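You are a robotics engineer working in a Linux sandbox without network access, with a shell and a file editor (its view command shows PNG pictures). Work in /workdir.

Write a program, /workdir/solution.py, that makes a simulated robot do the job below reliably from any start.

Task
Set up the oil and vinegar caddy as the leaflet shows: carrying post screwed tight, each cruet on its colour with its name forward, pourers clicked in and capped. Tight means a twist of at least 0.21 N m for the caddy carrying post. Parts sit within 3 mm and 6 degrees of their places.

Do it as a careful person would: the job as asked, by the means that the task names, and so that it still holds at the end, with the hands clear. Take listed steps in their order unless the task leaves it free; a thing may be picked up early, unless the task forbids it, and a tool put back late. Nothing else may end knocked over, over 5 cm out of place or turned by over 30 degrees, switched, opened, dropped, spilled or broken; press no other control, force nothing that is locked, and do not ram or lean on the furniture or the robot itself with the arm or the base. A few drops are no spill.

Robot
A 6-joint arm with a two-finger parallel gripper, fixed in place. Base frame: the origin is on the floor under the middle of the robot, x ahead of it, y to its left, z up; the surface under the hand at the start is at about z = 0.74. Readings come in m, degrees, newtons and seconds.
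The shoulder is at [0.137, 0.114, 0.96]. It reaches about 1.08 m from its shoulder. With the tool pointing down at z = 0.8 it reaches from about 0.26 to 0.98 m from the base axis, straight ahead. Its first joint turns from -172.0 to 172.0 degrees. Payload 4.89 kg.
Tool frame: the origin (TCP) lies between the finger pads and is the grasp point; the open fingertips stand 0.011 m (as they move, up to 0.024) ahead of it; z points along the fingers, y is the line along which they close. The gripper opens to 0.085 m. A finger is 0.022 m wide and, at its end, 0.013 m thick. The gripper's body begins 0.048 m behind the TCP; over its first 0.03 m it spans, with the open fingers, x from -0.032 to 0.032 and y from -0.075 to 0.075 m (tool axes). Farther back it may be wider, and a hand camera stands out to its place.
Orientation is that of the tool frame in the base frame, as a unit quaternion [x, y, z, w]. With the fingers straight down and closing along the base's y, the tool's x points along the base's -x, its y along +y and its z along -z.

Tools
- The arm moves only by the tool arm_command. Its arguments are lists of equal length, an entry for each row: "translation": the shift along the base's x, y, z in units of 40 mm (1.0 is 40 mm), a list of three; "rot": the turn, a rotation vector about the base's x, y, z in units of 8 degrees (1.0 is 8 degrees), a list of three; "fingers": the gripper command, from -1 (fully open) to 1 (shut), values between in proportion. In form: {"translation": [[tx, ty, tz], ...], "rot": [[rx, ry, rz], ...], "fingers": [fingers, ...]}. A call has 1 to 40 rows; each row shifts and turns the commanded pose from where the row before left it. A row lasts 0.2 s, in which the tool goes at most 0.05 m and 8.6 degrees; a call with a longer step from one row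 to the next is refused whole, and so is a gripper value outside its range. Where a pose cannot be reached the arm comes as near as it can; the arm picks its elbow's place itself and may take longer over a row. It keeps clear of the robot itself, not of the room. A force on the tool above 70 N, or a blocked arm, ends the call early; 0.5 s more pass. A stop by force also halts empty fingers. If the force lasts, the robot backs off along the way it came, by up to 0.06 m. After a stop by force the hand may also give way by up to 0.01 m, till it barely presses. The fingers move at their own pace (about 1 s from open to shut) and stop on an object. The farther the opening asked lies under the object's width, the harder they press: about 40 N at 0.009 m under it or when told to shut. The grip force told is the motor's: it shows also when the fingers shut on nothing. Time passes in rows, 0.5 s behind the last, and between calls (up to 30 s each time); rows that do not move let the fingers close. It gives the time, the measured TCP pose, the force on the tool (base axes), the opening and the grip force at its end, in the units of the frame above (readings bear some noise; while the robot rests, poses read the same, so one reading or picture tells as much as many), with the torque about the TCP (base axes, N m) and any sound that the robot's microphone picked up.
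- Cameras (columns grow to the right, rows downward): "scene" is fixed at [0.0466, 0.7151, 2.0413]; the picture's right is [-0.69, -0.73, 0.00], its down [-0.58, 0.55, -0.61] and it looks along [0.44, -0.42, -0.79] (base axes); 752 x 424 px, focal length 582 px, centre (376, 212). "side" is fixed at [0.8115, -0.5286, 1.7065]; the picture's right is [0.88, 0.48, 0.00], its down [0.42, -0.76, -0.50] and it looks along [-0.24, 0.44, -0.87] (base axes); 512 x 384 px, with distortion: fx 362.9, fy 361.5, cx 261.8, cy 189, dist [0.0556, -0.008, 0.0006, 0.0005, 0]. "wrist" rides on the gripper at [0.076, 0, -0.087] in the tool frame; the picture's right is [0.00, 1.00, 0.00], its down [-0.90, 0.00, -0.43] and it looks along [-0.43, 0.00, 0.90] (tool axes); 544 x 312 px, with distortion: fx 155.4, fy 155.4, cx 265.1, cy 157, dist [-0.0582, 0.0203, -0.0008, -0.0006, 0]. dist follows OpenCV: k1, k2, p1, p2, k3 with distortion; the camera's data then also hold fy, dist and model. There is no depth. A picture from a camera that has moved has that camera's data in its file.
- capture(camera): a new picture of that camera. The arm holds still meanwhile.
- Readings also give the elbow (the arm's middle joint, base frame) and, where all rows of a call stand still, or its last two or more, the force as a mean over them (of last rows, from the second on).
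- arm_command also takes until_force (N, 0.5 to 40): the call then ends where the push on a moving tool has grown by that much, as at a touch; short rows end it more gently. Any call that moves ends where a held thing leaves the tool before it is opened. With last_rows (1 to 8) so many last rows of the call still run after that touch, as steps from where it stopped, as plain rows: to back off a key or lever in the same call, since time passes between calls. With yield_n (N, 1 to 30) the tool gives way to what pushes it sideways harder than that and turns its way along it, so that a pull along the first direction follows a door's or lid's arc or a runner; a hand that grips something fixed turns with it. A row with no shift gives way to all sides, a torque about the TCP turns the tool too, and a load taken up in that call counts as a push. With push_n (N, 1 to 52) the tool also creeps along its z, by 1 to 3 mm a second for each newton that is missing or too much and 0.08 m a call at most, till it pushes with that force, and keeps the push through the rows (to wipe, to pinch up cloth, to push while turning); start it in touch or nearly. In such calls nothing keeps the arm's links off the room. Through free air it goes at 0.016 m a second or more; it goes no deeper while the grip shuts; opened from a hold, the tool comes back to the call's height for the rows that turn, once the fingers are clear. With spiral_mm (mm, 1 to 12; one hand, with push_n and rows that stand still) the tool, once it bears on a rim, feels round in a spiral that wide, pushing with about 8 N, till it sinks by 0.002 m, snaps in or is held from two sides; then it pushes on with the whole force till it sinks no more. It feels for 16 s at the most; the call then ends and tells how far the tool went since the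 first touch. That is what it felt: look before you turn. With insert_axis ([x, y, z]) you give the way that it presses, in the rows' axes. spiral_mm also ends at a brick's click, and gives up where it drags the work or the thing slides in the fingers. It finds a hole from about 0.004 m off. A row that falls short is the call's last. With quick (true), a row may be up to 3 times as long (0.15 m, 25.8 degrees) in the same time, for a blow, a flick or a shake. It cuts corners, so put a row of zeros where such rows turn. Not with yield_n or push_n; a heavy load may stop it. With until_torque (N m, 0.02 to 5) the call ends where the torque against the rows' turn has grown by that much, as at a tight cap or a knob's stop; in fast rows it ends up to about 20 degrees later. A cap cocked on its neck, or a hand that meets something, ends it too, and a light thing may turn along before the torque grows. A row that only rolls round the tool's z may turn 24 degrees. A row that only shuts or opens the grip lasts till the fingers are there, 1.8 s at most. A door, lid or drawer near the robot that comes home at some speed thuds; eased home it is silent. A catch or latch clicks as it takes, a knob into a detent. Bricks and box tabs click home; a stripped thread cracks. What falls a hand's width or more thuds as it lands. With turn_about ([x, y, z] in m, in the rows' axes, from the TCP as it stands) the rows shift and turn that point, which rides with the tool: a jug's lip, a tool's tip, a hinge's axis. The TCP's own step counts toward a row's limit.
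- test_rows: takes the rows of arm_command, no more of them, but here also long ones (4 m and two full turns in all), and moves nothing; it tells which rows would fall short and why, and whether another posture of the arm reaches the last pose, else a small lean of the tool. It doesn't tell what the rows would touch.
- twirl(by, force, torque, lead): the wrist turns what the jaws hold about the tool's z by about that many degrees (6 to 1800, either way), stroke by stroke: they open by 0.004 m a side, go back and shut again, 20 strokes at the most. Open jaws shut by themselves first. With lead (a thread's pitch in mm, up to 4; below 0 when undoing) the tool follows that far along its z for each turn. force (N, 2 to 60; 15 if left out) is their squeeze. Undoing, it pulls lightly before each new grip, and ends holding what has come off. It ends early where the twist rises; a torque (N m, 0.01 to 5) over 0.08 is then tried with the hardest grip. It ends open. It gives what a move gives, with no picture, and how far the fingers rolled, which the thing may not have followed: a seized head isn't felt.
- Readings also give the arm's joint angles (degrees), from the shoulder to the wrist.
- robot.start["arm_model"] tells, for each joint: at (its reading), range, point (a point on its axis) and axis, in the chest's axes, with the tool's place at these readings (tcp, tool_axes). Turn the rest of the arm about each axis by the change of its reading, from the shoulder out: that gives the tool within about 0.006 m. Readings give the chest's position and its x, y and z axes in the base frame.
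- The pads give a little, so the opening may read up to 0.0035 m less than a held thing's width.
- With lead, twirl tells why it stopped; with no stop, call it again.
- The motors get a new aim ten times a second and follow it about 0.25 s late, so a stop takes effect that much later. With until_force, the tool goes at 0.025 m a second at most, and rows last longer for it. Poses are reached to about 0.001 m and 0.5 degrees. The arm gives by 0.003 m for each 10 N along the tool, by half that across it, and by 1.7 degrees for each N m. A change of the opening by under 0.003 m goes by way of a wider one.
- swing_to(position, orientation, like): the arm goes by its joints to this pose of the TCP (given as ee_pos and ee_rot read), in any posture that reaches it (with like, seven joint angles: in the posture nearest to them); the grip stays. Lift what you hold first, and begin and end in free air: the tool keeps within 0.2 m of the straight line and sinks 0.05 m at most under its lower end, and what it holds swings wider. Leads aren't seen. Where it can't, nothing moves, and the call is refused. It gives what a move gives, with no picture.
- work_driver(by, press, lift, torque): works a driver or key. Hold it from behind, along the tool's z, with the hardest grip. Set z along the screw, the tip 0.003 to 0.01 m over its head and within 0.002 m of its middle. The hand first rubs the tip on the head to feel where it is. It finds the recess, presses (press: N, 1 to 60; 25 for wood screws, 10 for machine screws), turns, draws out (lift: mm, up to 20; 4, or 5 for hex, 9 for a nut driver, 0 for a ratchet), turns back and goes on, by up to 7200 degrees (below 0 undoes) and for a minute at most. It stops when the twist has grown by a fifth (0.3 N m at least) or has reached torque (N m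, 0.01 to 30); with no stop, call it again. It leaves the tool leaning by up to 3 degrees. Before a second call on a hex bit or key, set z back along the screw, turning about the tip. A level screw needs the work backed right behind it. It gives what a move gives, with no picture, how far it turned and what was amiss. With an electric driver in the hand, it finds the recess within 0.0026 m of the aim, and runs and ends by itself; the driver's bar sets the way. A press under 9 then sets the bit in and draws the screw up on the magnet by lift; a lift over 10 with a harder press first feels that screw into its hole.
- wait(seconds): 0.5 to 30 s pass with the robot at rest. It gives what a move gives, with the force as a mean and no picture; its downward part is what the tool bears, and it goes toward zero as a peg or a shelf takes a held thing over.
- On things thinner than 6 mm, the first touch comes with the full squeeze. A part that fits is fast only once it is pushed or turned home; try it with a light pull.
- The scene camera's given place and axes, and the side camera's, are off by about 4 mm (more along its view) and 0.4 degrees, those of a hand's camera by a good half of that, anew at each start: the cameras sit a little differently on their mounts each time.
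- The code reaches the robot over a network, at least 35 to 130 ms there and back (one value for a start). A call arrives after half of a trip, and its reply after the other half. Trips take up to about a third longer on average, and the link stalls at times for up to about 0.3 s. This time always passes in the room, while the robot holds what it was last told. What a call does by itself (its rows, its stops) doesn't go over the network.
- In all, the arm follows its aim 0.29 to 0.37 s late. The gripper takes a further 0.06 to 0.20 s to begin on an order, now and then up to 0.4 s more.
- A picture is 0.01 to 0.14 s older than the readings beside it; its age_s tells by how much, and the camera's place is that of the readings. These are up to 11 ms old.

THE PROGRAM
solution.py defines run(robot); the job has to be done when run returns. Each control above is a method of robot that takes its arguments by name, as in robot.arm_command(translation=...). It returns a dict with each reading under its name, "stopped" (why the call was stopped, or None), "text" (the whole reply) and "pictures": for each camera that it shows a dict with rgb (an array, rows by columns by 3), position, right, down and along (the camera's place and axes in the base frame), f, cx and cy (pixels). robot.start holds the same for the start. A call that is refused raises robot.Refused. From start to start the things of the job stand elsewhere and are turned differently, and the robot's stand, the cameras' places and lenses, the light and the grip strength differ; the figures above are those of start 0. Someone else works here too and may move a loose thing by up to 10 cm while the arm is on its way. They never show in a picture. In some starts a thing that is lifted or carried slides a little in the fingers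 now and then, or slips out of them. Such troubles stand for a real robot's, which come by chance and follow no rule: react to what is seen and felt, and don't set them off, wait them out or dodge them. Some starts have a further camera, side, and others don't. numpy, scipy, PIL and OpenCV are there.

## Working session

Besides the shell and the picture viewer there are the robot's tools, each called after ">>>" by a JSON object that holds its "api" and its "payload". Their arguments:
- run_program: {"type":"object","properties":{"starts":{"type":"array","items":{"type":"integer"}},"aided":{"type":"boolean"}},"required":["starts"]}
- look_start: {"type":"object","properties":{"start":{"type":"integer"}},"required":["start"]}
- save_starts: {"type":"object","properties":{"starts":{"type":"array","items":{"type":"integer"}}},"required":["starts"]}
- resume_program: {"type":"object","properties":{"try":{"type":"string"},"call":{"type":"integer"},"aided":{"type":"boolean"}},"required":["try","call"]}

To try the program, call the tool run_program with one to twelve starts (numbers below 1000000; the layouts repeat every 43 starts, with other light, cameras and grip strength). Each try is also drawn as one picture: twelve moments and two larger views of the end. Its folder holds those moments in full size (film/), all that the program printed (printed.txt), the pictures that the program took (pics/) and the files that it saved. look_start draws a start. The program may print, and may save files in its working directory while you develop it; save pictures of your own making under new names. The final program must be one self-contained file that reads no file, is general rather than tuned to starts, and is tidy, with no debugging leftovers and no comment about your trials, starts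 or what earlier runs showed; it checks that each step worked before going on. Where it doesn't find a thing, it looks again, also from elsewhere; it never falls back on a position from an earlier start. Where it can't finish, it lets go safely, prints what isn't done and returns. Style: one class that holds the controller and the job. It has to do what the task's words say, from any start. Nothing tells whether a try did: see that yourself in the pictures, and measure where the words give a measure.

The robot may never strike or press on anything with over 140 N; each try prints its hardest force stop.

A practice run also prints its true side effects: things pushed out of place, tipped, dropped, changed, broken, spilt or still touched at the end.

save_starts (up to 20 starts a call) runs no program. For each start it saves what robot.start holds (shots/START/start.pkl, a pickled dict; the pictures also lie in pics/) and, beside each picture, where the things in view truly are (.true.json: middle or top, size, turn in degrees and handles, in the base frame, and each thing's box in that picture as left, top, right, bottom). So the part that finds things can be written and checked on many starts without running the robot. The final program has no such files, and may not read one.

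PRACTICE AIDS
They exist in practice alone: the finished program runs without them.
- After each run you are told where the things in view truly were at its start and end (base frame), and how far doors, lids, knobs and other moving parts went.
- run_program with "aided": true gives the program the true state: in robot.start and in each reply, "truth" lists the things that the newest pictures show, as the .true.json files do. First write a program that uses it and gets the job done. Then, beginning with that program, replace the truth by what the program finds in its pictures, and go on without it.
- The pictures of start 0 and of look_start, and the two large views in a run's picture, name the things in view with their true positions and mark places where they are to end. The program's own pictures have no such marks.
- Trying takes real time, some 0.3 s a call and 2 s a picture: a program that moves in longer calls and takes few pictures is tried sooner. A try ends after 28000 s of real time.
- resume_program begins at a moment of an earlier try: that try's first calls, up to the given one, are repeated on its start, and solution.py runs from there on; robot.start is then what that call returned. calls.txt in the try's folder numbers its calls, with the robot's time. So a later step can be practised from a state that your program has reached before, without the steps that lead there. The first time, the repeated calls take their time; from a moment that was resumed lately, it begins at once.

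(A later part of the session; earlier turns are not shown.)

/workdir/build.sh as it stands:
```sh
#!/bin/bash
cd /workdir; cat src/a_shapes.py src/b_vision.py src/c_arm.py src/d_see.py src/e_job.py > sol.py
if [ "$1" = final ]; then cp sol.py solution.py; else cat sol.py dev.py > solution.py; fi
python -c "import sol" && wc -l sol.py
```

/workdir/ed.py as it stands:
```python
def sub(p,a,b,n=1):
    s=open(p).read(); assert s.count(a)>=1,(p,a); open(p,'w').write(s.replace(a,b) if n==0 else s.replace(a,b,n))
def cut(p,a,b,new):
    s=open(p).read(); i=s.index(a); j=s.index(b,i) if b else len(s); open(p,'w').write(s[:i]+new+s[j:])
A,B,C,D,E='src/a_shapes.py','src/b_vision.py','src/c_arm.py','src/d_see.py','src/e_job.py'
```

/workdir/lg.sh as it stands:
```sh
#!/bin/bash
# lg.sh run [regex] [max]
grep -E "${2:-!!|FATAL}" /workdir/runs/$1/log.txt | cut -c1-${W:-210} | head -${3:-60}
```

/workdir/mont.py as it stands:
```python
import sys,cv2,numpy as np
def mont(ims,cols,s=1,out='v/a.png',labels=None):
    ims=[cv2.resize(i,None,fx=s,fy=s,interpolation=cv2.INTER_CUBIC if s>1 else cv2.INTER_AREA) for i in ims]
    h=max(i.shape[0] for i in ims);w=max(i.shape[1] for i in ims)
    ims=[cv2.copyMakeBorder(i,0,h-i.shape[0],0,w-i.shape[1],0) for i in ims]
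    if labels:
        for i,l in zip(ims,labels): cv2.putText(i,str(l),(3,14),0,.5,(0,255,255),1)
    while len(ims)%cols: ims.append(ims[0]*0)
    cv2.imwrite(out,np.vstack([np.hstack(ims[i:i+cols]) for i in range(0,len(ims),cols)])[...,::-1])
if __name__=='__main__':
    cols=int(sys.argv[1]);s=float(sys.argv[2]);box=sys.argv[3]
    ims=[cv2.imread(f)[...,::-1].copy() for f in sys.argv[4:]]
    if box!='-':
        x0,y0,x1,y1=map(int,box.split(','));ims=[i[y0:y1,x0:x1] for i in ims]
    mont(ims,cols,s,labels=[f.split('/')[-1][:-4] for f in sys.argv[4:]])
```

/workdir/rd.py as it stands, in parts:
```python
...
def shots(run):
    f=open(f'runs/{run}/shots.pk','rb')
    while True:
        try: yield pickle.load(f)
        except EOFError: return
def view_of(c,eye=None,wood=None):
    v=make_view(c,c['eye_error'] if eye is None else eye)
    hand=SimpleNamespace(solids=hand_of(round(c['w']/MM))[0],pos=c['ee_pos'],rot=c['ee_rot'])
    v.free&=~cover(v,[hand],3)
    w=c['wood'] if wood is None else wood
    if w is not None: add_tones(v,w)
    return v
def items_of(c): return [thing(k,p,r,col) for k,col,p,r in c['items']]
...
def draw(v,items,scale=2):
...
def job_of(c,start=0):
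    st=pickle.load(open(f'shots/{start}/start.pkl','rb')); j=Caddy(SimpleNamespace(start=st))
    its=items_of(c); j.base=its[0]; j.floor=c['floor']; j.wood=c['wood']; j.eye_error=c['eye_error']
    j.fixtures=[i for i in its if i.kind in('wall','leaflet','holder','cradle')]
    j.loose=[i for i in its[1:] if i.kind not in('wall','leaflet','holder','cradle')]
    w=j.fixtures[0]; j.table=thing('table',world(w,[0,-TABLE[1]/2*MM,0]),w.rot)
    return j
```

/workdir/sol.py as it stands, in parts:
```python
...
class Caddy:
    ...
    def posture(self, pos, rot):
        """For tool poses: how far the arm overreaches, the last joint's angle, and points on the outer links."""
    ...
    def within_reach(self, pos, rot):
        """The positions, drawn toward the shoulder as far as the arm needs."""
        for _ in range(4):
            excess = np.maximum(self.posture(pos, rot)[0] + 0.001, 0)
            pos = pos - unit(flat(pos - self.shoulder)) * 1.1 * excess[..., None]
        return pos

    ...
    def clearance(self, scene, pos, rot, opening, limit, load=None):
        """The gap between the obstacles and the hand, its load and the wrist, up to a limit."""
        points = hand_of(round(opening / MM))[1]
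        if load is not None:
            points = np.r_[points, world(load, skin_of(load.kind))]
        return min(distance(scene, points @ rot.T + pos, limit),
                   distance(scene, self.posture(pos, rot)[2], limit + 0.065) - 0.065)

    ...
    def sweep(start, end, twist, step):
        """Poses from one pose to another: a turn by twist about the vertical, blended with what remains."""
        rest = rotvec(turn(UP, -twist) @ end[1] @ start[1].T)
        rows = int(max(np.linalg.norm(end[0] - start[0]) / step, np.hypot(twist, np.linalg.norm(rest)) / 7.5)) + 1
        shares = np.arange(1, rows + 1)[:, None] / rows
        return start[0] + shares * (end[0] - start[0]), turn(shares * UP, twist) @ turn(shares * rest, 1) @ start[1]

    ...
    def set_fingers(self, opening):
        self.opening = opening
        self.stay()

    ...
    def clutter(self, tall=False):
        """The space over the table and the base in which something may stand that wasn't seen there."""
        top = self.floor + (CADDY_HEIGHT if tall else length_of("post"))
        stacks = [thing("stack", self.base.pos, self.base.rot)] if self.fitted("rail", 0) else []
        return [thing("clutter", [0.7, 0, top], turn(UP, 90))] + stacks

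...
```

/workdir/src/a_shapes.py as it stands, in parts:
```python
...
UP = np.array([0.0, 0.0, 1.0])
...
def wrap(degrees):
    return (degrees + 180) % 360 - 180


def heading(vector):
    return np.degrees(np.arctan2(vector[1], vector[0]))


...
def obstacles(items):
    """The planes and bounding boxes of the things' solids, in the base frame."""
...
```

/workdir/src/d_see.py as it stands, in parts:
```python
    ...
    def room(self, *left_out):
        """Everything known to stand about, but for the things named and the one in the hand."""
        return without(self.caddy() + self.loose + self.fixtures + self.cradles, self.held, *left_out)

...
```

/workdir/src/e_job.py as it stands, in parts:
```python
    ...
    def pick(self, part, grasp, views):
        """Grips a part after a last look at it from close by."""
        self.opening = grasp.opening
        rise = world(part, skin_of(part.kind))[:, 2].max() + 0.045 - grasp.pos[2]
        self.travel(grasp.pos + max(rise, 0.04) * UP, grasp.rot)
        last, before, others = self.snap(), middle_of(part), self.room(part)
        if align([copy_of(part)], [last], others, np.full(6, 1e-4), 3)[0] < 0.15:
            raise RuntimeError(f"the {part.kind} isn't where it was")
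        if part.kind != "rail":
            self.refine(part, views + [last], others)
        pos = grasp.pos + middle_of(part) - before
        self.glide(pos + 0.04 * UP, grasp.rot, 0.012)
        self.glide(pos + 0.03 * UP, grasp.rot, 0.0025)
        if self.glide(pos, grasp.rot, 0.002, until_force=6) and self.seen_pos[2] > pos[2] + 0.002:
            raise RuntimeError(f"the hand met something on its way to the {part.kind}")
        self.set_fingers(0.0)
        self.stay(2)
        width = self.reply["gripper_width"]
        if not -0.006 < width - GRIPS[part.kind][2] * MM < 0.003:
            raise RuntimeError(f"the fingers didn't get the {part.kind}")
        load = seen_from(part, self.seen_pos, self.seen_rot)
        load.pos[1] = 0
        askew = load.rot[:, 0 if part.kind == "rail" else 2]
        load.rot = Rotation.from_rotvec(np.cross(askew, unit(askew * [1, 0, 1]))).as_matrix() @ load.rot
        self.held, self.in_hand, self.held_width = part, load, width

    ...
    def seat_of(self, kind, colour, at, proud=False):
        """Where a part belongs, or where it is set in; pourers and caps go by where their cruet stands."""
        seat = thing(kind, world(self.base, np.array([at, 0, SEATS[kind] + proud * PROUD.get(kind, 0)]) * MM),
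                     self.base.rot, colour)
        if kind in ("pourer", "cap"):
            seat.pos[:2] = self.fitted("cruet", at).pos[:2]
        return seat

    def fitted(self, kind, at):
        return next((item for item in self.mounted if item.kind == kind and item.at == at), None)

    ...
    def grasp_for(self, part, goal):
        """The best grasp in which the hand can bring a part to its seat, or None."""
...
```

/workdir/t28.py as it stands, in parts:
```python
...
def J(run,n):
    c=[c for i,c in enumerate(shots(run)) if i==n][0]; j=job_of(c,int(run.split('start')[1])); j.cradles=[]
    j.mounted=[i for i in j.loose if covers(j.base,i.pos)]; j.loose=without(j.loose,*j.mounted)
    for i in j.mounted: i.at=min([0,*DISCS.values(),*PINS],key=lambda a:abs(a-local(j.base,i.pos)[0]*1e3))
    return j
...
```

```bash
cd /workdir && ls runs/021_start5 runs/021_start5/film; W=260 ./lg.sh 021_start5 '!!|FATAL|pick|put_down|inspect|stand_aside' 80
```

```text
runs/021_start5:
calls.txt
film
film.png
log.txt
pics
printed.txt
shots.pk
solution.py

runs/021_start5/film:
00_0s.png
01_67s.png
02_114s.png
03_241s.png
04_412s.png
05_641s.png
06_926s.png
07_1194s.png
08_1486s.png
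09_1934s.png
10_2349s.png
11_2608s.png
[71|33] inspect post@[747.4 143.2 762.8] t99 L0.48 S0.80 err[ 1.4 -0.8 -0.2] t98
[78|34] pick post gap 4 tilt 0 w 29.5 F 30.5 inhand [-99.1   0.   -3.8]
[86|34] put_down post [940.1 -60.1 753.2]
[86|34] stand_aside post True
[90|36] inspect pillar@[589.7 -53.9 759.9] t0 L0.63 S0.97 err[ 1.7 -0.9 -0.1] t0
[97|37] pick pillar gap 12 tilt 0 w 17.6 F 30.7 inhand [ 0.1  0.  35.6]
[117|42] inspect pillar@[636.3 -56.5 759.9] t0 L0.65 S0.96 err[ 1.3 -1.5 -0.1] t0
[124|43] pick pillar gap 12 tilt 0 w 18.2 F 30.9 inhand [-0.2  0.  35.9]
[127|43] !! set_in RuntimeError('the pillar slipped out of the fingers')  send
[179|67] inspect pillar@[660.5 -94.8 749.4] t91 L0.33 S0.94 err[ 1.5 -0.8  0.4] t90
[179|67] stand_aside pillar False
[191|70] inspect pillar@[ 647.6 -103.2  748.9] t91 L0.38 S0.96 err[ 0.6 -1.2 -0.1] t90
[196|71] !! pick RuntimeError('the hand met something on its way to the pillar')  pick
[248|95] inspect pillar@[ 648.1 -103.1  749.3] t84 L0.46 S0.86 err[ 1.1 -1.1  0.3] t90
[255|96] pick pillar gap 4 tilt 0 w 17.7 F 30.4 inhand [21.5  0.  18.6]
[263|96] put_down pillar [615.5 -57.5 748.5]
[263|96] stand_aside pillar True
[269|99] inspect pillar@[598.  -57.4 748.7] t89 L0.60 S0.94 err[ 0.  -1.4 -0.3] t90
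[276|100] pick pillar gap 12 tilt 38 w 17.5 F 30.3 inhand [11.7  0.  33. ]
[278|100] !! put_down RuntimeError('there is no room to put the pillar down')  put_down
[286|100] put_down pillar [618.  -59.1 748.9]
[335|124] inspect pillar@[599.2 -57.8 749.4] t86 L0.56 S0.93 err[ 1.2 -0.8  0.4] t90
[342|125] pick pillar gap 12 tilt 38 w 17.5 F 31.3 inhand [-10.6   0.   35.7]
[350|125] put_down pillar [ 630.6 -265.8  739.9]
[350|125] stand_aside pillar True
[354|127] inspect pillar@[ 631.3 -266.6  759.9] t0 L0.62 S1.00 err[ 1.3 -0.6 -0.1] t0
[361|128] pick pillar gap 12 tilt 0 w 18.0 F 30.9 inhand [ 0.   0.  36.2]
[381|133] inspect rail@[804.3 180.5 757.7] t0 L0.53 S0.67 err[ 1.3 -1.5  0.7] t0 dyaw -0.4
[388|134] pick rail gap 12 tilt 0 w 57.7 F 30.3 inhand [ 0.7  0.  15.3]
[411|140] inspect post@[875.9 -57.  752.7] t87 L0.69 S0.84 err[ 0.9 -1.  -0.3] t87
[418|141] pick post gap 9 tilt 38 w 29.3 F 31.1 inhand [-82.4   0.   88.4]
[426|141] put_down post [840.7  14.1 739.9]
[426|141] stand_aside post True
[430|143] inspect post@[842.3  13.2 804.4] t0 L0.69 S0.89 err[ 1.3 -0.8  0.4] t0
[437|144] pick post gap 12 tilt 0 w 29.4 F 31.1 inhand [  0.1   0.  124.2]
[462|149] inspect cruet-green@[652.4 560.7 800.9] t0 L0.74 S0.90 err[ 1.4 -0.3 -0.1] t0 dyaw -92.0
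[471|151] pick cruet gap 12 tilt 0 w 24.7 F 31.0 inhand [  0.1   0.  126.5]
[501|158] inspect cruet-yellow@[627.4 623.5 800.9] t0 L0.84 S0.93 err[ 1.4 -0.5 -0.1] t0 dyaw -88.0
[510|160] pick cruet gap 12 tilt 0 w 24.2 F 31.1 inhand [ -0.1   0.  126.9]
[541|166] pick cruet gap 12 tilt 0 w 25.0 F 30.7 inhand [  0.6   0.  127.7]
[558|170] inspect cruet-blue@[785.6 465.6 800.9] t0 L0.70 S0.98 err[ 0.6 -0.4 -0.1] t0 dyaw -5.0
[565|171] pick cruet gap 12 tilt 0 w 24.9 F 30.7 inhand [ -0.6   0.  126.7]
[594|178] inspect cruet-red@[631.7 461.4 800.9] t0 L0.71 S0.90 err[ 0.7 -0.6 -0.1] t0 dyaw -44.0
[603|180] pick cruet gap 12 tilt 0 w 24.1 F 30.5 inhand [ -0.9   0.  127.2]
[634|188] inspect pourer@[ 622.6 -160.9  763.9] t0 L0.82 S0.81 err[ 14.6 189.1  -0.1] t0
[641|189] pick pourer gap 12 tilt 0 w 24.0 F 30.3 inhand [-0.4  0.  40.6]
[662|195] inspect pourer@[ 835.2 -176.3  763.9] t0 L0.85 S0.75 err[ 2.2 -1.3 -0.1] t0
[669|196] pick pourer gap 12 tilt 0 w 23.6 F 30.5 inhand [-0.6  0.  40.7]
[690|202] inspect pourer@[554.7  63.4 763.9] t0 L0.77 S0.74 err[ 1.7 -0.6 -0.1] t0
[697|203] pick pourer gap 12 tilt 0 w 23.6 F 30.8 inhand [ 0.6  0.  40.7]
[718|209] inspect pourer@[ 610.1 -350.3  763.9] t0 L0.85 S0.85 err[ 2.1 -0.3 -0.1] t0
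[725|210] pick pourer gap 12 tilt 0 w 24.3 F 31.1 inhand [ 0.   0.  40.9]
[744|215] inspect cap@[691.7   5.8 754.4] t0 L0.83 S0.96 err[ 1.7 -0.2  0.4] t0
[751|216] pick cap gap 12 tilt 0 w 15.9 F 30.6 inhand [-0.   0.  32.2]
[770|221] inspect cap@[ 557.6 -223.8  754.4] t0 L0.82 S0.94 err[ 1.6 -0.8  0.4] t0
[777|222] pick cap gap 12 tilt 0 w 16.0 F 30.2 inhand [ 0.9  0.  31.8]
[796|227] inspect cap@[ 813.4 -110.6  754.4] t0 L0.84 S0.94 err[ 1.4 -0.6  0.4] t0
[803|228] pick cap gap 12 tilt 0 w 16.2 F 30.8 inhand [-0.1  0.  31.9]
[823|233] inspect cap@[1052.   -40.8  754.4] t0 L0.87 S0.98 err[ 1.  -0.8  0.4] t0
[823|233] stand_aside cap False
[823|233] !! roll_clear RuntimeError('there is no room for the hand at the cap')  roll_clear
[874|256] inspect cap@[1052.   -40.9  754.4] t0 L0.87 S0.98 err[ 1.  -0.9  0.4] t0
[874|256] stand_aside cap False
[874|256] !! roll_clear RuntimeError('there is no room for the hand at the cap')  roll_clear
[925|279] inspect cap@[1051.9  -40.6  754.4] t0 L0.87 S1.00 err[ 0.9 -0.6  0.4] t0
[925|279] stand_aside cap False
[925|279] !! roll_clear RuntimeError('there is no room for the hand at the cap')  roll_clear
[976|302] inspect cap@[1052.   -40.6  754.4] t0 L0.87 S0.96 err[ 1.  -0.6  0.4] t0
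[976|302] stand_aside cap False
[976|302] !! roll_clear RuntimeError('there is no room for the hand at the cap')  roll_clear
[1027|325] inspect cap@[1052.   -40.7  754.4] t0 L0.87 S0.94 err[ 1.  -0.7  0.4] t0
[1027|325] stand_aside cap False
[1027|325] !! roll_clear RuntimeError('there is no room for the hand at the cap')  roll_clear
[1078|348] inspect cap@[1052.1  -40.6  754.4] t0 L0.87 S1.00 err[ 1.1 -0.6  0.4] t0
[1078|348] stand_aside cap False
[1078|348] !! roll_clear RuntimeError('there is no room for the hand at the cap')  roll_clear
```

```bash
cd /workdir && cat > t47.py <<'EOF'
from t28 import *
S=list(shots('021_start5')); n=len(S)-1
j=J('021_start5',n); p=[i for i in j.loose if i.kind=='cap'][0]
j.pos=np.array([.8,0,1.1]); j.reply=dict(gripper_width=.085)
goal=j.seat_of('cap','red',127,True)
g=j.grasp_for(p,goal); j.opening=g.opening
pos,rot=g.pos+.06*UP,g.rot; self=j
things, above = obstacles(self.room()), obstacles(self.room() + self.clutter(self.fitted("rail", 0)))
twist = wrap(heading(rot[:, 1]) - heading(self.rot[:, 1]))
for opening in (.085,g.opening):
  for height in (1.1,1.16,1.24):
    corners = [(np.r_[place[:2], height], frame) for place, frame in ((self.pos, self.rot), (pos, rot))]
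    legs = [self.sweep((self.pos, self.rot), corners[0], 0, 0.03), self.sweep(*corners, twist, 0.035),self.sweep(corners[1], (pos, rot), 0, 0.03)]
    legs = [(self.within_reach(places, frames), frames) for places, frames in legs]
    print(self.posture(*legs[1])[1])
    for sc,leg in ((above,legs[1]),(things,legs[2])):
        print(opening,height,np.array([self.clearance(sc,a,b,opening,.02) for a,b in zip(*leg)])*1e3)
EOF
python3 t47.py
```

```text
[-16.19 -22.02 -27.81 -33.44 -38.88 -44.13 -49.27 -54.42 -60.52]
0.085 1.1 [20. 20. 20. 20. 20. 20. 20. 20. 20.]
0.085 1.1 [12.33  4.   -3.4  -5.71 -5.71 -5.71 -7.08 -8.01 -8.01 -8.01]
[-16.19 -22.02 -27.81 -33.44 -38.88 -44.13 -49.33 -54.98 -61.17]
0.085 1.16 [20. 20. 20. 20. 20. 20. 20. 20. 20.]
0.085 1.16 [20.   20.   13.7   5.09 -2.56 -5.71 -5.71 -5.71 -6.91 -8.01 -8.01 -8.01]
[-16.39 -22.21 -28.01 -33.71 -39.28 -44.77 -50.3  -56.07 -62.42]
0.085 1.24 [20. 20. 20. 20. 20. 20. 20. 20. 20.]
0.085 1.24 [20.   20.   20.   20.   19.06  9.36  0.73 -5.71 -5.71 -5.71 -5.71 -8.01 -8.01 -8.01]
[-16.19 -22.02 -27.81 -33.44 -38.88 -44.13 -49.27 -54.42 -60.52]
0.0325 1.1 [20. 20. 20. 20. 20. 20. 20. 20. 20.]
0.0325 1.1 [20.   13.3   5.9   3.59  3.59  3.59  3.59  3.59  3.59  3.59]
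[-16.19 -22.02 -27.81 -33.44 -38.88 -44.13 -49.33 -54.98 -61.17]
0.0325 1.16 [20. 20. 20. 20. 20. 20. 20. 20. 20.]
0.0325 1.16 [20.   20.   20.   14.39  6.74  3.59  3.59  3.59  3.59  3.59  3.59  3.59]
[-16.39 -22.21 -28.01 -33.71 -39.28 -44.77 -50.3  -56.07 -62.42]
0.0325 1.24 [20. 20. 20. 20. 20. 20. 20. 20. 20.]
0.0325 1.24 [20.   20.   20.   20.   20.   18.66 10.03  3.59  3.59  3.59  3.59  3.59  3.59  3.59]
```

```bash
cd /workdir && cat > t48.py <<'EOF'
from t28 import *
from mont import mont
S=list(shots('021_start5'))
ims=[]
for n in (231,232,255,254):
    c=S[n]; v=view_of(c); ims.append(draw(v,[i for i in items_of(c) if i.kind in('leaflet','cap')]+[job_of(c,5).table],2))
mont(ims,2,0.9)
EOF
python3 t48.py; cat shots/5/pics/*scene.true.json 2>/dev/null | head -c 300; ls shots/5 shots/5/pics
```

```text
{"time_s": 0.0, "things": [{"name": "cruet caddy base", "centre": [0.654, 0.224, 0.776], "size": [0.37, 0.082, 0.072], "yaw": -98.0, "tilt": 0, "foot_top_z": [0.74, 0.812], "box": [309, 132, 368, 234]}, {"name": "black caddy pillar", "centre": [0.635, -0.055, 0.76], "size": [0.018, 0.018, 0.04], "yashots/5:
pics
start.pkl

shots/5/pics:
000_scene.json
000_scene.png
000_scene.true.json
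000_side.json
000_side.png
000_side.true.json
000_wrist.json
000_wrist.png
000_wrist.true.json
```

View /workdir/v/a.png

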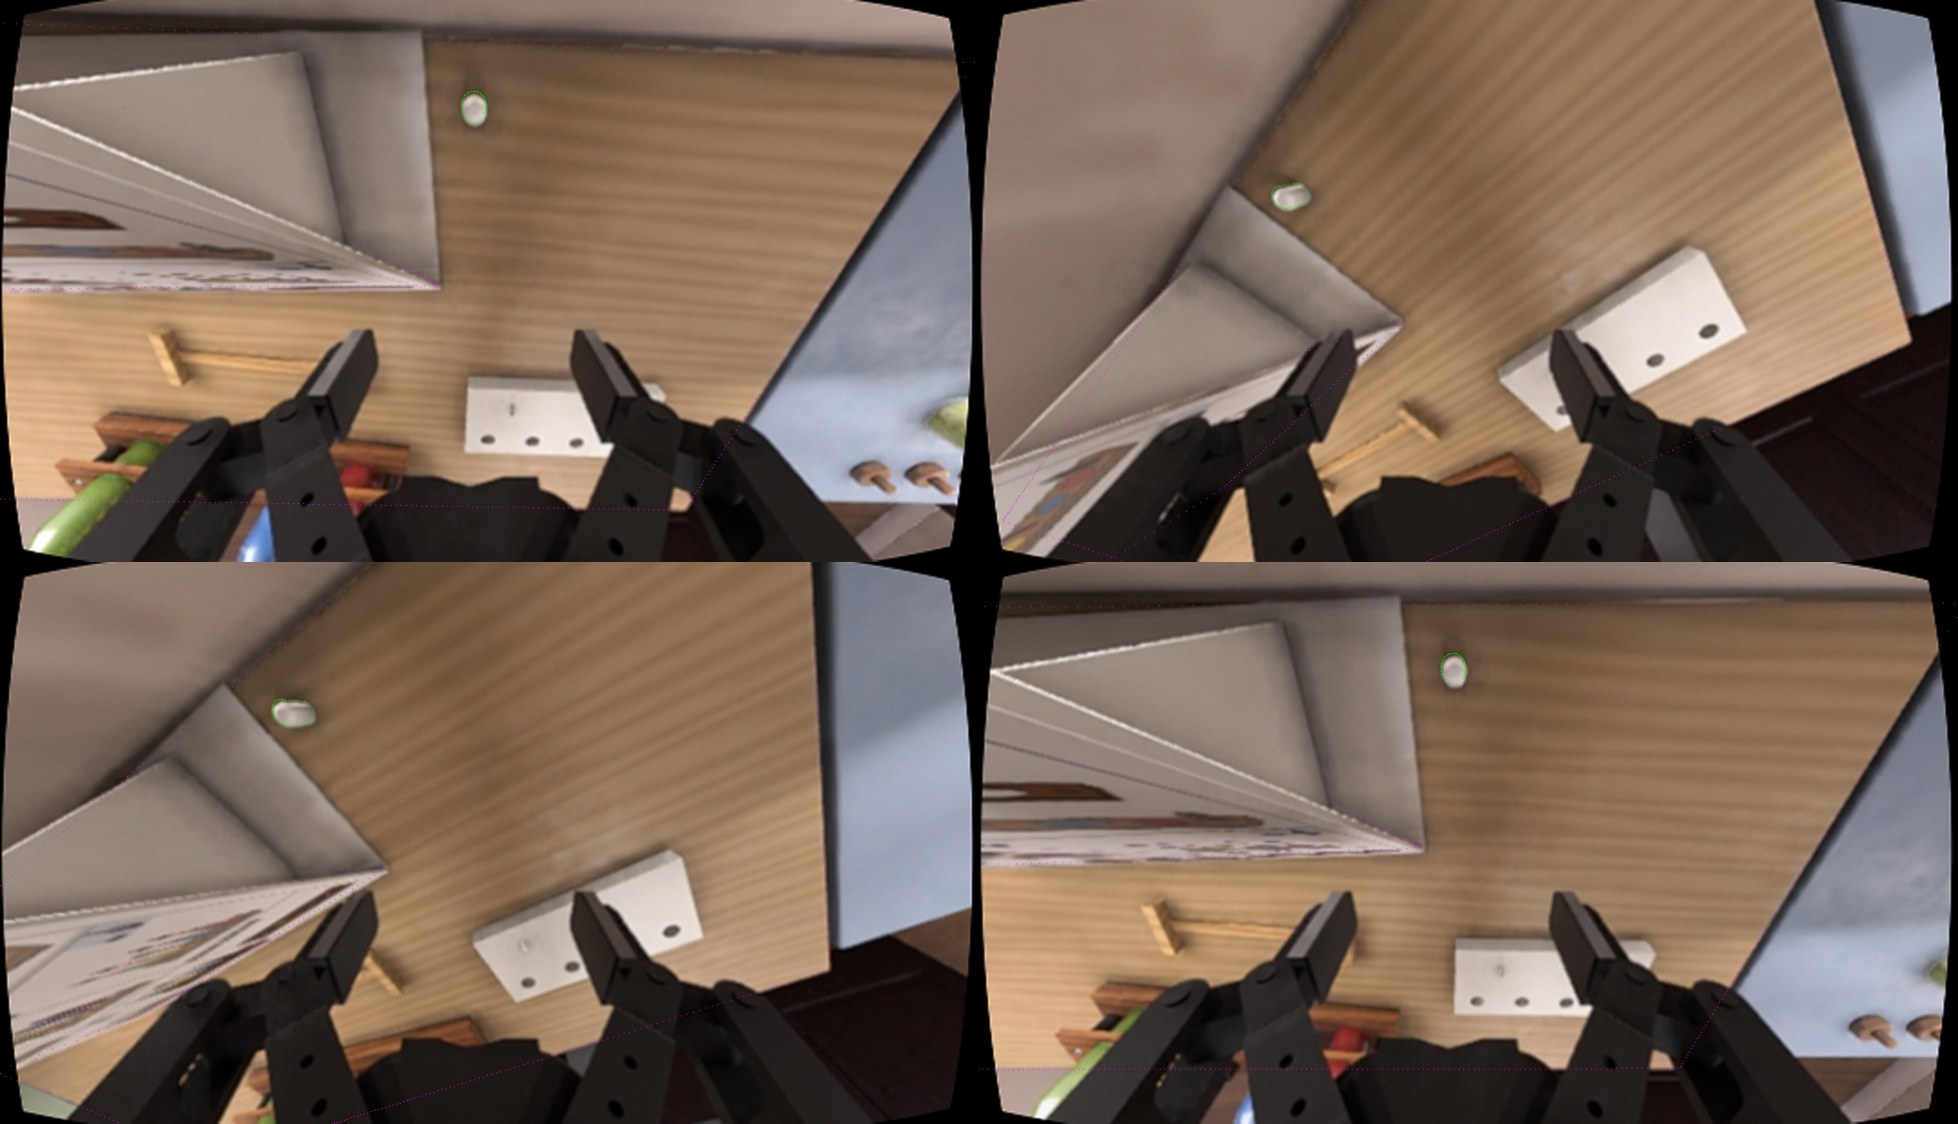

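```bash
cd /workdir && python3 - <<'EOF'
from ed import *
sub(E,'''        self.opening = grasp.opening
        rise =''','''        self.set_fingers(grasp.opening)
        rise =''')
EOF
./build.sh && python3 -c "import solution"
```

```text
1746 sol.py
```

>>> {"api": "run_program", "payload": {"starts": [5,1,2,4,16,23,30,18], "aided": true}}

```text
start 5: the program ran to its end; ended at 1735 s after 684 calls; force stops 0; side effects: none; picture: runs/022_start5/film.png
truly, at the start (base frame, m): cruet caddy base middle [0.654, 0.224, 0.776], turned -98.0 degrees; black caddy pillar middle [0.635, -0.055, 0.76], turned -142.0 degrees; black caddy pillar middle [0.588, -0.053, 0.76], turned 121.0 degrees; caddy guard rail middle [0.803, 0.182, 0.757], turned -95.0 degrees; green cruet middle [0.651, 0.561, 0.801], turned 92.0 degrees; white dust cap middle [0.812, -0.11, 0.754], turned -26.0 degrees; yellow cruet middle [0.626, 0.624, 0.801], turned 88.0 degrees; white dust cap middle [0.69, 0.006, 0.754], turned 23.0 degrees; blue cruet middle [0.785, 0.466, 0.801], turned 5.0 degrees; white dust cap middle [1.051, -0.04, 0.754], turned -169.0 degrees; red cruet middle [0.631, 0.462, 0.801], turned 44.0 degrees; white dust cap middle [0.556, -0.223, 0.754], turned -114.0 degrees; caddy carrying post middle [0.746, 0.144, 0.763], turned -157.0 degrees; steel pourer middle [0.833, -0.175, 0.764], turned 58.0 degrees; steel pourer middle [0.553, 0.064, 0.764], turned 165.0 degrees; steel pourer middle [0.608, -0.35, 0.764], turned -1.0 degrees
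truly, at the end (base frame, m): cruet caddy base middle [0.654, 0.223, 0.776], turned -98.0 degrees; black caddy pillar middle [0.678, 0.389, 0.782], turned -140.0 degrees; black caddy pillar middle [0.63, 0.057, 0.782], turned 133.0 degrees; caddy guard rail middle [0.655, 0.223, 0.798], turned -98.0 degrees; green cruet middle [0.672, 0.348, 0.823], turned -96.0 degrees; white dust cap middle [0.647, 0.163, 0.91], turned -24.0 degrees; yellow cruet middle [0.661, 0.282, 0.823], turned -99.0 degrees; white dust cap middle [0.673, 0.347, 0.91], turned 52.0 degrees; blue cruet middle [0.647, 0.163, 0.823], turned -99.0 degrees; white dust cap middle [0.637, 0.098, 0.91], turned 141.0 degrees; red cruet middle [0.636, 0.098, 0.823], turned -97.0 degrees; white dust cap middle [0.661, 0.282, 0.91], turned -99.0 degrees; caddy carrying post middle [0.654, 0.223, 0.866], turned -39.0 degrees; steel pourer middle [0.661, 0.282, 0.894], turned 89.0 degrees; steel pourer middle [0.647, 0.163, 0.894], turned -143.0 degrees; steel pourer middle [0.636, 0.098, 0.894], turned 0.0 degrees
The caddy is set up.

start 1: the program ran to its end; ended at 1606 s after 658 calls; force stops 0; side effects: none; picture: runs/022_start1/film.png
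truly, at the start (base frame, m): cruet caddy base middle [0.69, 0.105, 0.776], turned -91.0 degrees; black caddy pillar middle [0.634, -0.137, 0.76], turned -120.0 degrees; black caddy pillar middle [0.762, 0.092, 0.76], turned 111.0 degrees; caddy guard rail middle [0.836, 0.09, 0.757], turned -90.0 degrees; green cruet middle [0.787, 0.32, 0.801], turned 148.0 degrees; white dust cap middle [0.767, -0.022, 0.754], turned 174.0 degrees; yellow cruet middle [0.6, 0.161, 0.801], turned 150.0 degrees; white dust cap middle [0.659, -0.227, 0.754], turned 32.0 degrees; blue cruet middle [0.84, 0.403, 0.801], turned -105.0 degrees; white dust cap middle [0.583, -0.126, 0.754], turned -179.0 degrees; red cruet middle [0.684, 0.42, 0.801], turned -128.0 degrees; white dust cap middle [0.714, -0.387, 0.754], turned -176.0 degrees; caddy carrying post middle [0.695, -0.153, 0.804], turned 138.0 degrees; steel pourer middle [0.97, -0.194, 0.764], turned 103.0 degrees; steel pourer middle [0.731, -0.437, 0.764], turned -61.0 degrees; steel pourer middle [0.643, -0.325, 0.764], turned -175.0 degrees
truly, at the end (base frame, m): cruet caddy base middle [0.689, 0.107, 0.776], turned -91.0 degrees; black caddy pillar middle [0.686, -0.061, 0.782], turned -171.0 degrees; black caddy pillar middle [0.692, 0.275, 0.782], turned 120.0 degrees; caddy guard rail middle [0.688, 0.107, 0.798], turned -91.0 degrees; green cruet middle [0.692, 0.234, 0.823], turned -91.0 degrees; white dust cap middle [0.685, -0.019, 0.91], turned 131.0 degrees; yellow cruet middle [0.691, 0.167, 0.823], turned -91.0 degrees; white dust cap middle [0.691, 0.167, 0.91], turned 22.0 degrees; blue cruet middle [0.688, 0.046, 0.823], turned -91.0 degrees; white dust cap middle [0.692, 0.235, 0.91], turned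 -131.0 degrees; red cruet middle [0.685, -0.02, 0.823], turned -91.0 degrees; white dust cap middle [0.688, 0.046, 0.91], turned 144.0 degrees; caddy carrying post middle [0.689, 0.107, 0.866], turned 118.0 degrees; steel pourer middle [0.685, -0.02, 0.894], turned 90.0 degrees; steel pourer middle [0.688, 0.046, 0.894], turned -51.0 degrees; steel pourer middle [0.692, 0.234, 0.894], turned -166.0 degrees
The caddy is set up.

start 2: the program ran to its end; ended at 2012 s after 808 calls; force stops 0; side effects: none; picture: runs/022_start2/film.png
truly, at the start (base frame, m): cruet caddy base middle [0.433, -0.337, 0.776], turned 46.0 degrees; black caddy pillar middle [0.173, -0.501, 0.76], turned 145.0 degrees; black caddy pillar middle [0.205, -0.794, 0.76], turned -90.0 degrees; caddy guard rail middle [0.556, -0.436, 0.757], turned -131.0 degrees; green cruet middle [0.674, -0.115, 0.801], turned 16.0 degrees; white dust cap middle [0.263, -0.398, 0.754], turned -90.0 degrees; yellow cruet middle [0.906, -0.2, 0.801], turned -63.0 degrees; white dust cap middle [0.231, -0.416, 0.754], turned 125.0 degrees; blue cruet middle [0.597, -0.176, 0.801], turned -140.0 degrees; white dust cap middle [0.397, -0.764, 0.754], turned -18.0 degrees; red cruet middle [0.723, -0.241, 0.801], turned 58.0 degrees; white dust cap middle [0.313, -0.738, 0.754], turned 121.0 degrees; caddy carrying post middle [0.556, -0.433, 0.767], turned 66.0 degrees; steel pourer middle [0.394, -0.493, 0.764], turned 9.0 degrees; steel pourer middle [0.399, -0.252, 0.764], turned -151.0 degrees; steel pourer middle [0.484, -0.756, 0.764], turned -47.0 degrees
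truly, at the end (base frame, m): cruet caddy base middle [0.433, -0.337, 0.776], turned 45.0 degrees; black caddy pillar middle [0.551, -0.217, 0.782], turned -100.0 degrees; black caddy pillar middle [0.315, -0.456, 0.782], turned -164.0 degrees; caddy guard rail middle [0.434, -0.337, 0.798], turned 45.0 degrees; green cruet middle [0.344, -0.427, 0.823], turned 46.0 degrees; white dust cap middle [0.476, -0.293, 0.91], turned -73.0 degrees; yellow cruet middle [0.39, -0.38, 0.823], turned 45.0 degrees; white dust cap middle [0.391, -0.379, 0.91], turned -159.0 degrees; blue cruet middle [0.475, -0.294, 0.823], turned 45.0 degrees; white dust cap middle [0.344, -0.427, 0.91], turned -13.0 degrees; red cruet middle [0.522, -0.247, 0.823], turned 46.0 degrees; white dust cap middle [0.522, -0.247, 0.91], turned -53.0 degrees; caddy carrying post middle [0.433, -0.337, 0.866], turned 84.0 degrees; steel pourer middle [0.39, -0.38, 0.894], turned 126.0 degrees; steel pourer middle [0.344, -0.427, 0.894], turned -156.0 degrees; steel pourer middle [0.475, -0.294, 0.894], turned -131.0 degrees
the green cruet: the cruet slipped out of the fingers.
the green cap: the cap slipped out of the fingers.
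The caddy is set up.

start 4: the program ran to its end; ended at 1922 s after 777 calls; force stops 0; side effects: none; picture: runs/022_start4/film.png
truly, at the start (base frame, m): cruet caddy base middle [0.513, 0.036, 0.776], turned 82.0 degrees; black caddy pillar middle [0.851, -0.261, 0.76], turned -9.0 degrees; black caddy pillar middle [0.536, -0.302, 0.76], turned 3.0 degrees; caddy guard rail middle [0.662, 0.07, 0.757], turned -86.0 degrees; green cruet middle [0.669, 0.339, 0.801], turned 97.0 degrees; white dust cap middle [0.734, -0.083, 0.754], turned -109.0 degrees; yellow cruet middle [0.525, 0.36, 0.801], turned -106.0 degrees; white dust cap middle [0.454, -0.233, 0.754], turned 61.0 degrees; blue cruet middle [0.603, 0.434, 0.801], turned 54.0 degrees; white dust cap middle [0.463, -0.417, 0.754], turned -106.0 degrees; red cruet middle [0.482, 0.472, 0.801], turned 39.0 degrees; white dust cap middle [0.62, -0.147, 0.754], turned -44.0 degrees; caddy carrying post middle [0.749, -0.438, 0.753], turned -95.0 degrees; steel pourer middle [0.749, 0.017, 0.764], turned 31.0 degrees; steel pourer middle [0.547, -0.21, 0.764], turned 138.0 degrees; steel pourer middle [0.482, -0.282, 0.764], turned 96.0 degrees
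truly, at the end (base frame, m): cruet caddy base middle [0.512, 0.037, 0.776], turned 82.0 degrees; black caddy pillar middle [0.536, 0.203, 0.782], turned 62.0 degrees; black caddy pillar middle [0.489, -0.13, 0.782], turned -25.0 degrees; caddy guard rail middle [0.511, 0.037, 0.798], turned 82.0 degrees; green cruet middle [0.495, -0.09, 0.823], turned 82.0 degrees; white dust cap middle [0.521, 0.096, 0.91], turned -87.0 degrees; yellow cruet middle [0.503, -0.023, 0.823], turned 81.0 degrees; white dust cap middle [0.502, -0.023, 0.91], turned 84.0 degrees; blue cruet middle [0.521, 0.096, 0.823], turned 81.0 degrees; white dust cap middle [0.495, -0.09, 0.91], turned -134.0 degrees; red cruet middle [0.529, 0.162, 0.823], turned 83.0 degrees; white dust cap middle [0.529, 0.162, 0.91], turned -36.0 degrees; caddy carrying post middle [0.512, 0.037, 0.866], turned 134.0 degrees; steel pourer middle [0.529, 0.162, 0.894], turned 34.0 degrees; steel pourer middle [0.521, 0.096, 0.894], turned -111.0 degrees; steel pourer middle [0.503, -0.023, 0.894], turned 98.0 degrees
the red cap: the cap isn't where it was.
The caddy is set up.

start 16: the program ran to its end; ended at 1735 s after 730 calls; force stops 0; side effects: none; picture: runs/022_start16/film.png
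truly, at the start (base frame, m): cruet caddy base middle [0.768, 0.14, 0.776], turned -95.0 degrees; black caddy pillar middle [0.918, -0.083, 0.76], turned 120.0 degrees; black caddy pillar middle [0.676, -0.173, 0.76], turned -104.0 degrees; caddy guard rail middle [0.886, 0.14, 0.757], turned -90.0 degrees; green cruet middle [0.797, 0.424, 0.801], turned 154.0 degrees; white dust cap middle [0.716, -0.153, 0.754], turned 43.0 degrees; yellow cruet middle [0.696, 0.523, 0.801], turned 91.0 degrees; white dust cap middle [0.945, -0.001, 0.754], turned 110.0 degrees; blue cruet middle [0.766, 0.552, 0.801], turned -39.0 degrees; white dust cap middle [0.673, -0.108, 0.754], turned -35.0 degrees; red cruet middle [0.652, 0.385, 0.801], turned 74.0 degrees; white dust cap middle [0.924, -0.33, 0.754], turned 99.0 degrees; caddy carrying post middle [0.923, -0.243, 0.804], turned -117.0 degrees; steel pourer middle [0.701, -0.37, 0.764], turned -117.0 degrees; steel pourer middle [0.725, -0.166, 0.752], turned 89.0 degrees; steel pourer middle [0.85, -0.356, 0.764], turned 106.0 degrees
truly, at the end (base frame, m): cruet caddy base middle [0.768, 0.14, 0.776], turned -95.0 degrees; black caddy pillar middle [0.754, -0.027, 0.782], turned 75.0 degrees; black caddy pillar middle [0.782, 0.308, 0.782], turned -99.0 degrees; caddy guard rail middle [0.769, 0.139, 0.798], turned -95.0 degrees; green cruet middle [0.778, 0.266, 0.823], turned -95.0 degrees; white dust cap middle [0.762, 0.081, 0.91], turned 33.0 degrees; yellow cruet middle [0.772, 0.201, 0.823], turned -95.0 degrees; white dust cap middle [0.772, 0.201, 0.91], turned 24.0 degrees; blue cruet middle [0.762, 0.081, 0.823], turned -96.0 degrees; white dust cap middle [0.778, 0.267, 0.91], turned 28.0 degrees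; red cruet middle [0.756, 0.013, 0.823], turned -95.0 degrees; white dust cap middle [0.757, 0.014, 0.91], turned 91.0 degrees; caddy carrying post middle [0.768, 0.14, 0.866], turned -141.0 degrees; steel pourer middle [0.772, 0.201, 0.894], turned -83.0 degrees; steel pourer middle [0.756, 0.013, 0.894], turned 76.0 degrees; steel pourer middle [0.778, 0.266, 0.894], turned 71.0 degrees
The caddy is set up.

start 23: the program ran to its end; ended at 2269 s after 922 calls; force stops 0; side effects: none; picture: runs/022_start23/film.png
truly, at the start (base frame, m): cruet caddy base middle [0.622, 0.032, 0.776], turned -89.0 degrees; black caddy pillar middle [0.527, -0.13, 0.76], turned 81.0 degrees; black caddy pillar middle [0.72, -0.453, 0.76], turned -138.0 degrees; caddy guard rail middle [0.734, -0.002, 0.757], turned -87.0 degrees; green cruet middle [0.704, 0.323, 0.801], turned -12.0 degrees; white dust cap middle [0.504, -0.198, 0.754], turned 162.0 degrees; yellow cruet middle [0.883, 0.365, 0.801], turned -99.0 degrees; white dust cap middle [0.872, -0.237, 0.754], turned -95.0 degrees; blue cruet middle [0.717, 0.232, 0.801], turned 60.0 degrees; white dust cap middle [0.659, -0.476, 0.754], turned 157.0 degrees; red cruet middle [0.582, 0.322, 0.801], turned -53.0 degrees; white dust cap middle [0.855, -0.368, 0.754], turned -93.0 degrees; caddy carrying post middle [0.734, 0.011, 0.767], turned -87.0 degrees; steel pourer middle [0.525, 0.016, 0.764], turned -62.0 degrees; steel pourer middle [0.605, -0.278, 0.755], turned -156.0 degrees; steel pourer middle [0.877, -0.18, 0.764], turned 97.0 degrees
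truly, at the end (base frame, m): cruet caddy base middle [0.622, 0.032, 0.776], turned -89.0 degrees; black caddy pillar middle [0.619, 0.2, 0.782], turned 92.0 degrees; black caddy pillar middle [0.625, -0.136, 0.782], turned -74.0 degrees; caddy guard rail middle [0.623, 0.031, 0.798], turned -89.0 degrees; green cruet middle [0.618, 0.158, 0.823], turned -88.0 degrees; white dust cap middle [0.62, 0.092, 0.91], turned -147.0 degrees; yellow cruet middle [0.62, 0.093, 0.823], turned -89.0 degrees; white dust cap middle [0.623, -0.029, 0.91], turned -34.0 degrees; blue cruet middle [0.623, -0.028, 0.823], turned -89.0 degrees; white dust cap middle [0.619, 0.158, 0.91], turned -162.0 degrees; red cruet middle [0.625, -0.095, 0.823], turned -89.0 degrees; white dust cap middle [0.625, -0.096, 0.91], turned -112.0 degrees; caddy carrying post middle [0.622, 0.032, 0.866], turned 151.0 degrees; steel pourer middle [0.62, 0.093, 0.894], turned -101.0 degrees; steel pourer middle [0.625, -0.095, 0.894], turned -169.0 degrees; steel pourer middle [0.623, -0.028, 0.894], turned 128.0 degrees
the green cruet: the cruet doesn't go in.
the red pourer: no pourer is to be seen.
the red pourer: no pourer is to be seen.
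The caddy is set up.

start 30: the program ran to its end; ended at 1793 s after 730 calls; force stops 0; side effects: none; picture: runs/022_start30/film.png
truly, at the start (base frame, m): cruet caddy base middle [0.724, 0.17, 0.776], turned -92.0 degrees; black caddy pillar middle [0.896, -0.265, 0.76], turned 161.0 degrees; black caddy pillar middle [0.61, -0.192, 0.76], turned 109.0 degrees; caddy guard rail middle [0.833, 0.173, 0.757], turned -88.0 degrees; green cruet middle [0.826, 0.429, 0.801], turned 31.0 degrees; white dust cap middle [0.646, -0.248, 0.754], turned -72.0 degrees; yellow cruet middle [0.63, 0.66, 0.801], turned -112.0 degrees; white dust cap middle [0.839, -0.328, 0.754], turned -159.0 degrees; blue cruet middle [0.696, 0.518, 0.801], turned -11.0 degrees; white dust cap middle [0.65, -0.21, 0.754], turned 127.0 degrees; red cruet middle [0.616, 0.49, 0.801], turned 96.0 degrees; white dust cap middle [0.611, -0.078, 0.754], turned 132.0 degrees; caddy carrying post middle [0.702, -0.142, 0.804], turned 102.0 degrees; steel pourer middle [0.935, -0.198, 0.764], turned 52.0 degrees; steel pourer middle [0.614, -0.335, 0.764], turned 47.0 degrees; steel pourer middle [0.895, -0.205, 0.752], turned -78.0 degrees
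truly, at the end (base frame, m): cruet caddy base middle [0.724, 0.171, 0.776], turned -92.0 degrees; black caddy pillar middle [0.729, 0.338, 0.782], turned -170.0 degrees; black caddy pillar middle [0.719, 0.003, 0.782], turned 97.0 degrees; caddy guard rail middle [0.724, 0.171, 0.798], turned -92.0 degrees; green cruet middle [0.727, 0.297, 0.823], turned -92.0 degrees; white dust cap middle [0.724, 0.232, 0.91], turned 24.0 degrees; yellow cruet middle [0.724, 0.231, 0.823], turned -92.0 degrees; white dust cap middle [0.727, 0.297, 0.91], turned -152.0 degrees; blue cruet middle [0.721, 0.112, 0.823], turned -93.0 degrees; white dust cap middle [0.721, 0.112, 0.91], turned 128.0 degrees; red cruet middle [0.719, 0.044, 0.823], turned -94.0 degrees; white dust cap middle [0.719, 0.044, 0.91], turned 118.0 degrees; caddy carrying post middle [0.724, 0.171, 0.866], turned 72.0 degrees; steel pourer middle [0.721, 0.112, 0.894], turned 79.0 degrees; steel pourer middle [0.724, 0.231, 0.894], turned 86.0 degrees; steel pourer middle [0.719, 0.044, 0.894], turned -157.0 degrees
the yellow cap: the cap isn't where it was.
The caddy is set up.

start 18: the program ran to its end; ended at 1315 s after 524 calls; force stops 0; side effects: none; picture: runs/022_start18/film.png
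truly, at the start (base frame, m): cruet caddy base middle [0.583, 0.109, 0.776], turned -91.0 degrees; black caddy pillar middle [0.797, 0.045, 0.76], turned -55.0 degrees; black caddy pillar middle [0.534, -0.192, 0.76], turned 131.0 degrees; caddy guard rail middle [0.704, 0.103, 0.757], turned -86.0 degrees; green cruet middle [0.668, 0.383, 0.801], turned -30.0 degrees; white dust cap middle [0.795, -0.388, 0.754], turned 49.0 degrees; yellow cruet middle [0.539, 0.333, 0.801], turned 1.0 degrees; white dust cap middle [0.513, -0.145, 0.754], turned -49.0 degrees; blue cruet middle [0.77, 0.477, 0.801], turned -29.0 degrees; white dust cap middle [0.818, -0.218, 0.754], turned 146.0 degrees; red cruet middle [0.829, 0.38, 0.801], turned -62.0 degrees; white dust cap middle [0.553, -0.144, 0.754], turned 76.0 degrees; caddy carrying post middle [0.622, -0.087, 0.753], turned -83.0 degrees; steel pourer middle [0.787, -0.004, 0.764], turned 124.0 degrees; steel pourer middle [0.945, -0.197, 0.764], turned -65.0 degrees; steel pourer middle [0.547, -0.411, 0.764], turned -175.0 degrees
truly, at the end (base frame, m): cruet caddy base middle [0.583, 0.109, 0.776], turned -91.0 degrees; black caddy pillar middle [0.58, -0.059, 0.782], turned -85.0 degrees; black caddy pillar middle [0.586, 0.277, 0.782], turned 171.0 degrees; caddy guard rail middle [0.583, 0.109, 0.798], turned -91.0 degrees; green cruet middle [0.668, 0.383, 0.801], turned -30.0 degrees; white dust cap middle [0.795, -0.388, 0.754], turned 49.0 degrees; yellow cruet middle [0.539, 0.333, 0.801], turned 1.0 degrees; white dust cap middle [0.513, -0.145, 0.754], turned -49.0 degrees; blue cruet middle [0.77, 0.477, 0.801], turned -29.0 degrees; white dust cap middle [0.818, -0.218, 0.754], turned 146.0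 degrees; red cruet middle [0.829, 0.38, 0.801], turned -62.0 degrees; white dust cap middle [0.553, -0.144, 0.754], turned 76.0 degrees; caddy carrying post middle [0.622, -0.087, 0.753], turned -83.0 degrees; steel pourer middle [0.787, -0.004, 0.764], turned 124.0 degrees; steel pourer middle [0.945, -0.197, 0.764], turned -65.0 degrees; steel pourer middle [0.547, -0.411, 0.764], turned -175.0 degrees
the post: there is no room for the hand at the post.
the post: there is no room for the hand at the post.
the post: there is no room for the hand at the post.
the post: there is no room for the hand at the post.
the post: there is no room for the hand at the post.
the post: there is no room for the hand at the post.
the post: there is no room for the hand at the post.
the post: there is no room for the hand at the post.
Stopped, as the post didn't work in 8 tries. Not done or not checked: the post, the green cruet, the yellow cruet, the blue cruet, the red cruet, the green pourer, the yellow pourer, the blue pourer, the red pourer, the green cap, the yellow cap, the blue cap, the red cap.
```

```bash
cd /workdir; for s in 5 1 2 4 16 23 30; do echo "== $s"; ./lg.sh 022_start$s 'END|!!|FATAL|end cpu'; done; W=200 ./lg.sh 022_start18 'post|!!|make_room|roll' 30
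cat > t48.py <<'EOF'
from t28 import *
from mont import mont
S=list(shots('022_start18'))
idx=[i for i,c in enumerate(S) if 'inspect' in c['who'] and c['subject'][0]=='post']
print(idx)
ims=[]
for n in idx[:3]+idx[-1:]:
    c=S[n]; v=view_of(c); ims.append(draw(v,items_of(S[n+1] if n+1<len(S) else c),2))
mont(ims,2,0.9)
EOF
python3 t48.py
```

```text
== 5
[683|173] END green [ 0.7 -0.1] 2.2 yellow [ 0.6 -1.5] -0.8 blue [0.4 1.7] -0.8 red [-0.7  0.1] 1.2
[683|173] end cpu 169.057174404
== 1
[657|167] END green [-0.   0.7] 0.0 yellow [-0.   0.9] 0.0 blue [1.  0.1] 0.0 red [ 0.1 -1.7] 0.0
[657|167] end cpu 159.183620166
== 2
[222|62] !! mount RuntimeError('the cruet slipped out of the fingers')  send
[551|148] !! set_in RuntimeError('the cap slipped out of the fingers')  send
[807|222] END green [ 0.2 -0.1] 0.6 yellow [-1.   0.2] -0.4 blue [-0.1  0.2] -0.4 red [-0.6 -0.3] 0.6
[807|222] end cpu 249.089764547
== 4
[647|157] !! pick RuntimeError("the cap isn't where it was")  pick
[776|204] END green [-0.9 -0.6] 0.0 yellow [-0.5  0.8] -1.0 blue [-0.1 -0.4] -1.0 red [-0.6  0.9] 1.0
[776|204] end cpu 179.284839613
== 16
[729|179] END green [ 0.9 -0.5] -0.2 yellow [-0.9 -1.1] -0.2 blue [-0.5 -1. ] -1.2 red [ 0.8 -1.4] -0.2
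[729|179] end cpu 174.08222708
== 23
[273|70] !! set_in RuntimeError("the cruet doesn't go in")  set_in
[285|72] !! check_seat RuntimeError("the cruet doesn't sit in its place")  check_seat
[629|161] !! mount RuntimeError('no pourer is to be seen')  fetch
[681|185] !! mount RuntimeError('no pourer is to be seen')  fetch
[921|257] END green [ 0.9 -1.7] 1.0 yellow [-1.  -0.9] -0.0 blue [ 0.  -0.1] -0.0 red [0.  0.7] -0.0
[921|257] end cpu 260.065346494
== 30
[569|142] !! pick RuntimeError("the cap isn't where it was")  pick
[729|197] END green [ 0.7 -0.8] -0.3 yellow [-0.2 -1.8] -0.3 blue [-1.2 -1.2] -1.3 red [-0.2 -1.2] -2.3
[729|197] end cpu 190.696473913
    post@[623.8 -86.1 752.6] t87 L0.55 S0.90 err[ 1.8  0.9 -0.4] t87
[155|51] inspect post@[623.1 -86.6 753.2] t88 L0.59 S0.79 err[1.1 0.4 0.2] t87
[155|51] stand_aside post False
[155|51] !! roll_clear RuntimeError('there is no room for the hand at the post')  roll_clear
    post@[623.4 -86.1 752.4] t88 L0.44 S0.86 err[ 1.4  0.9 -0.6] t87
[207|75] inspect post@[623.3 -86.5 752.9] t88 L0.57 S0.80 err[ 1.3  0.5 -0.1] t87
[207|75] stand_aside post False
[207|75] !! roll_clear RuntimeError('there is no room for the hand at the post')  roll_clear
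    post@[623.4 -86.1 752.2] t88 L0.56 S0.89 err[ 1.4  0.9 -0.8] t87
[259|99] inspect post@[623.3 -86.5 752.6] t88 L0.58 S0.78 err[ 1.3  0.5 -0.4] t87
[259|99] stand_aside post False
[259|99] !! roll_clear RuntimeError('there is no room for the hand at the post')  roll_clear
    post@[623.4 -86.1 752.3] t88 L0.48 S0.92 err[ 1.4  0.9 -0.7] t87
[311|123] inspect post@[623.4 -86.6 752.5] t88 L0.58 S0.80 err[ 1.4  0.4 -0.5] t87
[311|123] stand_aside post False
[311|123] !! roll_clear RuntimeError('there is no room for the hand at the post')  roll_clear
    post@[623.5 -86.1 752.5] t88 L0.44 S0.87 err[ 1.5  0.9 -0.5] t87
[363|147] inspect post@[623.3 -86.5 752.7] t88 L0.59 S0.79 err[ 1.3  0.5 -0.3] t87
[363|147] stand_aside post False
[363|147] !! roll_clear RuntimeError('there is no room for the hand at the post')  roll_clear
    post@[623.4 -85.9 752.1] t88 L0.58 S0.92 err[ 1.4  1.1 -0.9] t87
[415|171] inspect post@[623.2 -86.6 753.2] t88 L0.55 S0.80 err[1.2 0.4 0.2] t87
[415|171] stand_aside post False
[415|171] !! roll_clear RuntimeError('there is no room for the hand at the post')  roll_clear
    post@[623.4 -86.2 752.4] t88 L0.50 S0.92 err[ 1.4  0.8 -0.6] t87
[467|195] inspect post@[623.3 -86.6 753.1] t87 L0.58 S0.80 err[1.3 0.4 0.1] t87
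[467|195] stand_aside post False
[467|195] !! roll_clear RuntimeError('there is no room for the hand at the post')  roll_clear
    post@[623.3 -86.1 752.6] t88 L0.43 S0.86 err[ 1.3  0.9 -0.4] t87
[519|219] inspect post@[623.3 -86.5 753.1] t88 L0.58 S0.79 err[1.3 0.5 0.1] t87
[48, 49, 50, 72, 73, 74, 96, 97, 98, 120, 121, 122, 144, 145, 146, 168, 169, 170, 192, 193, 194, 216, 217, 218]
```

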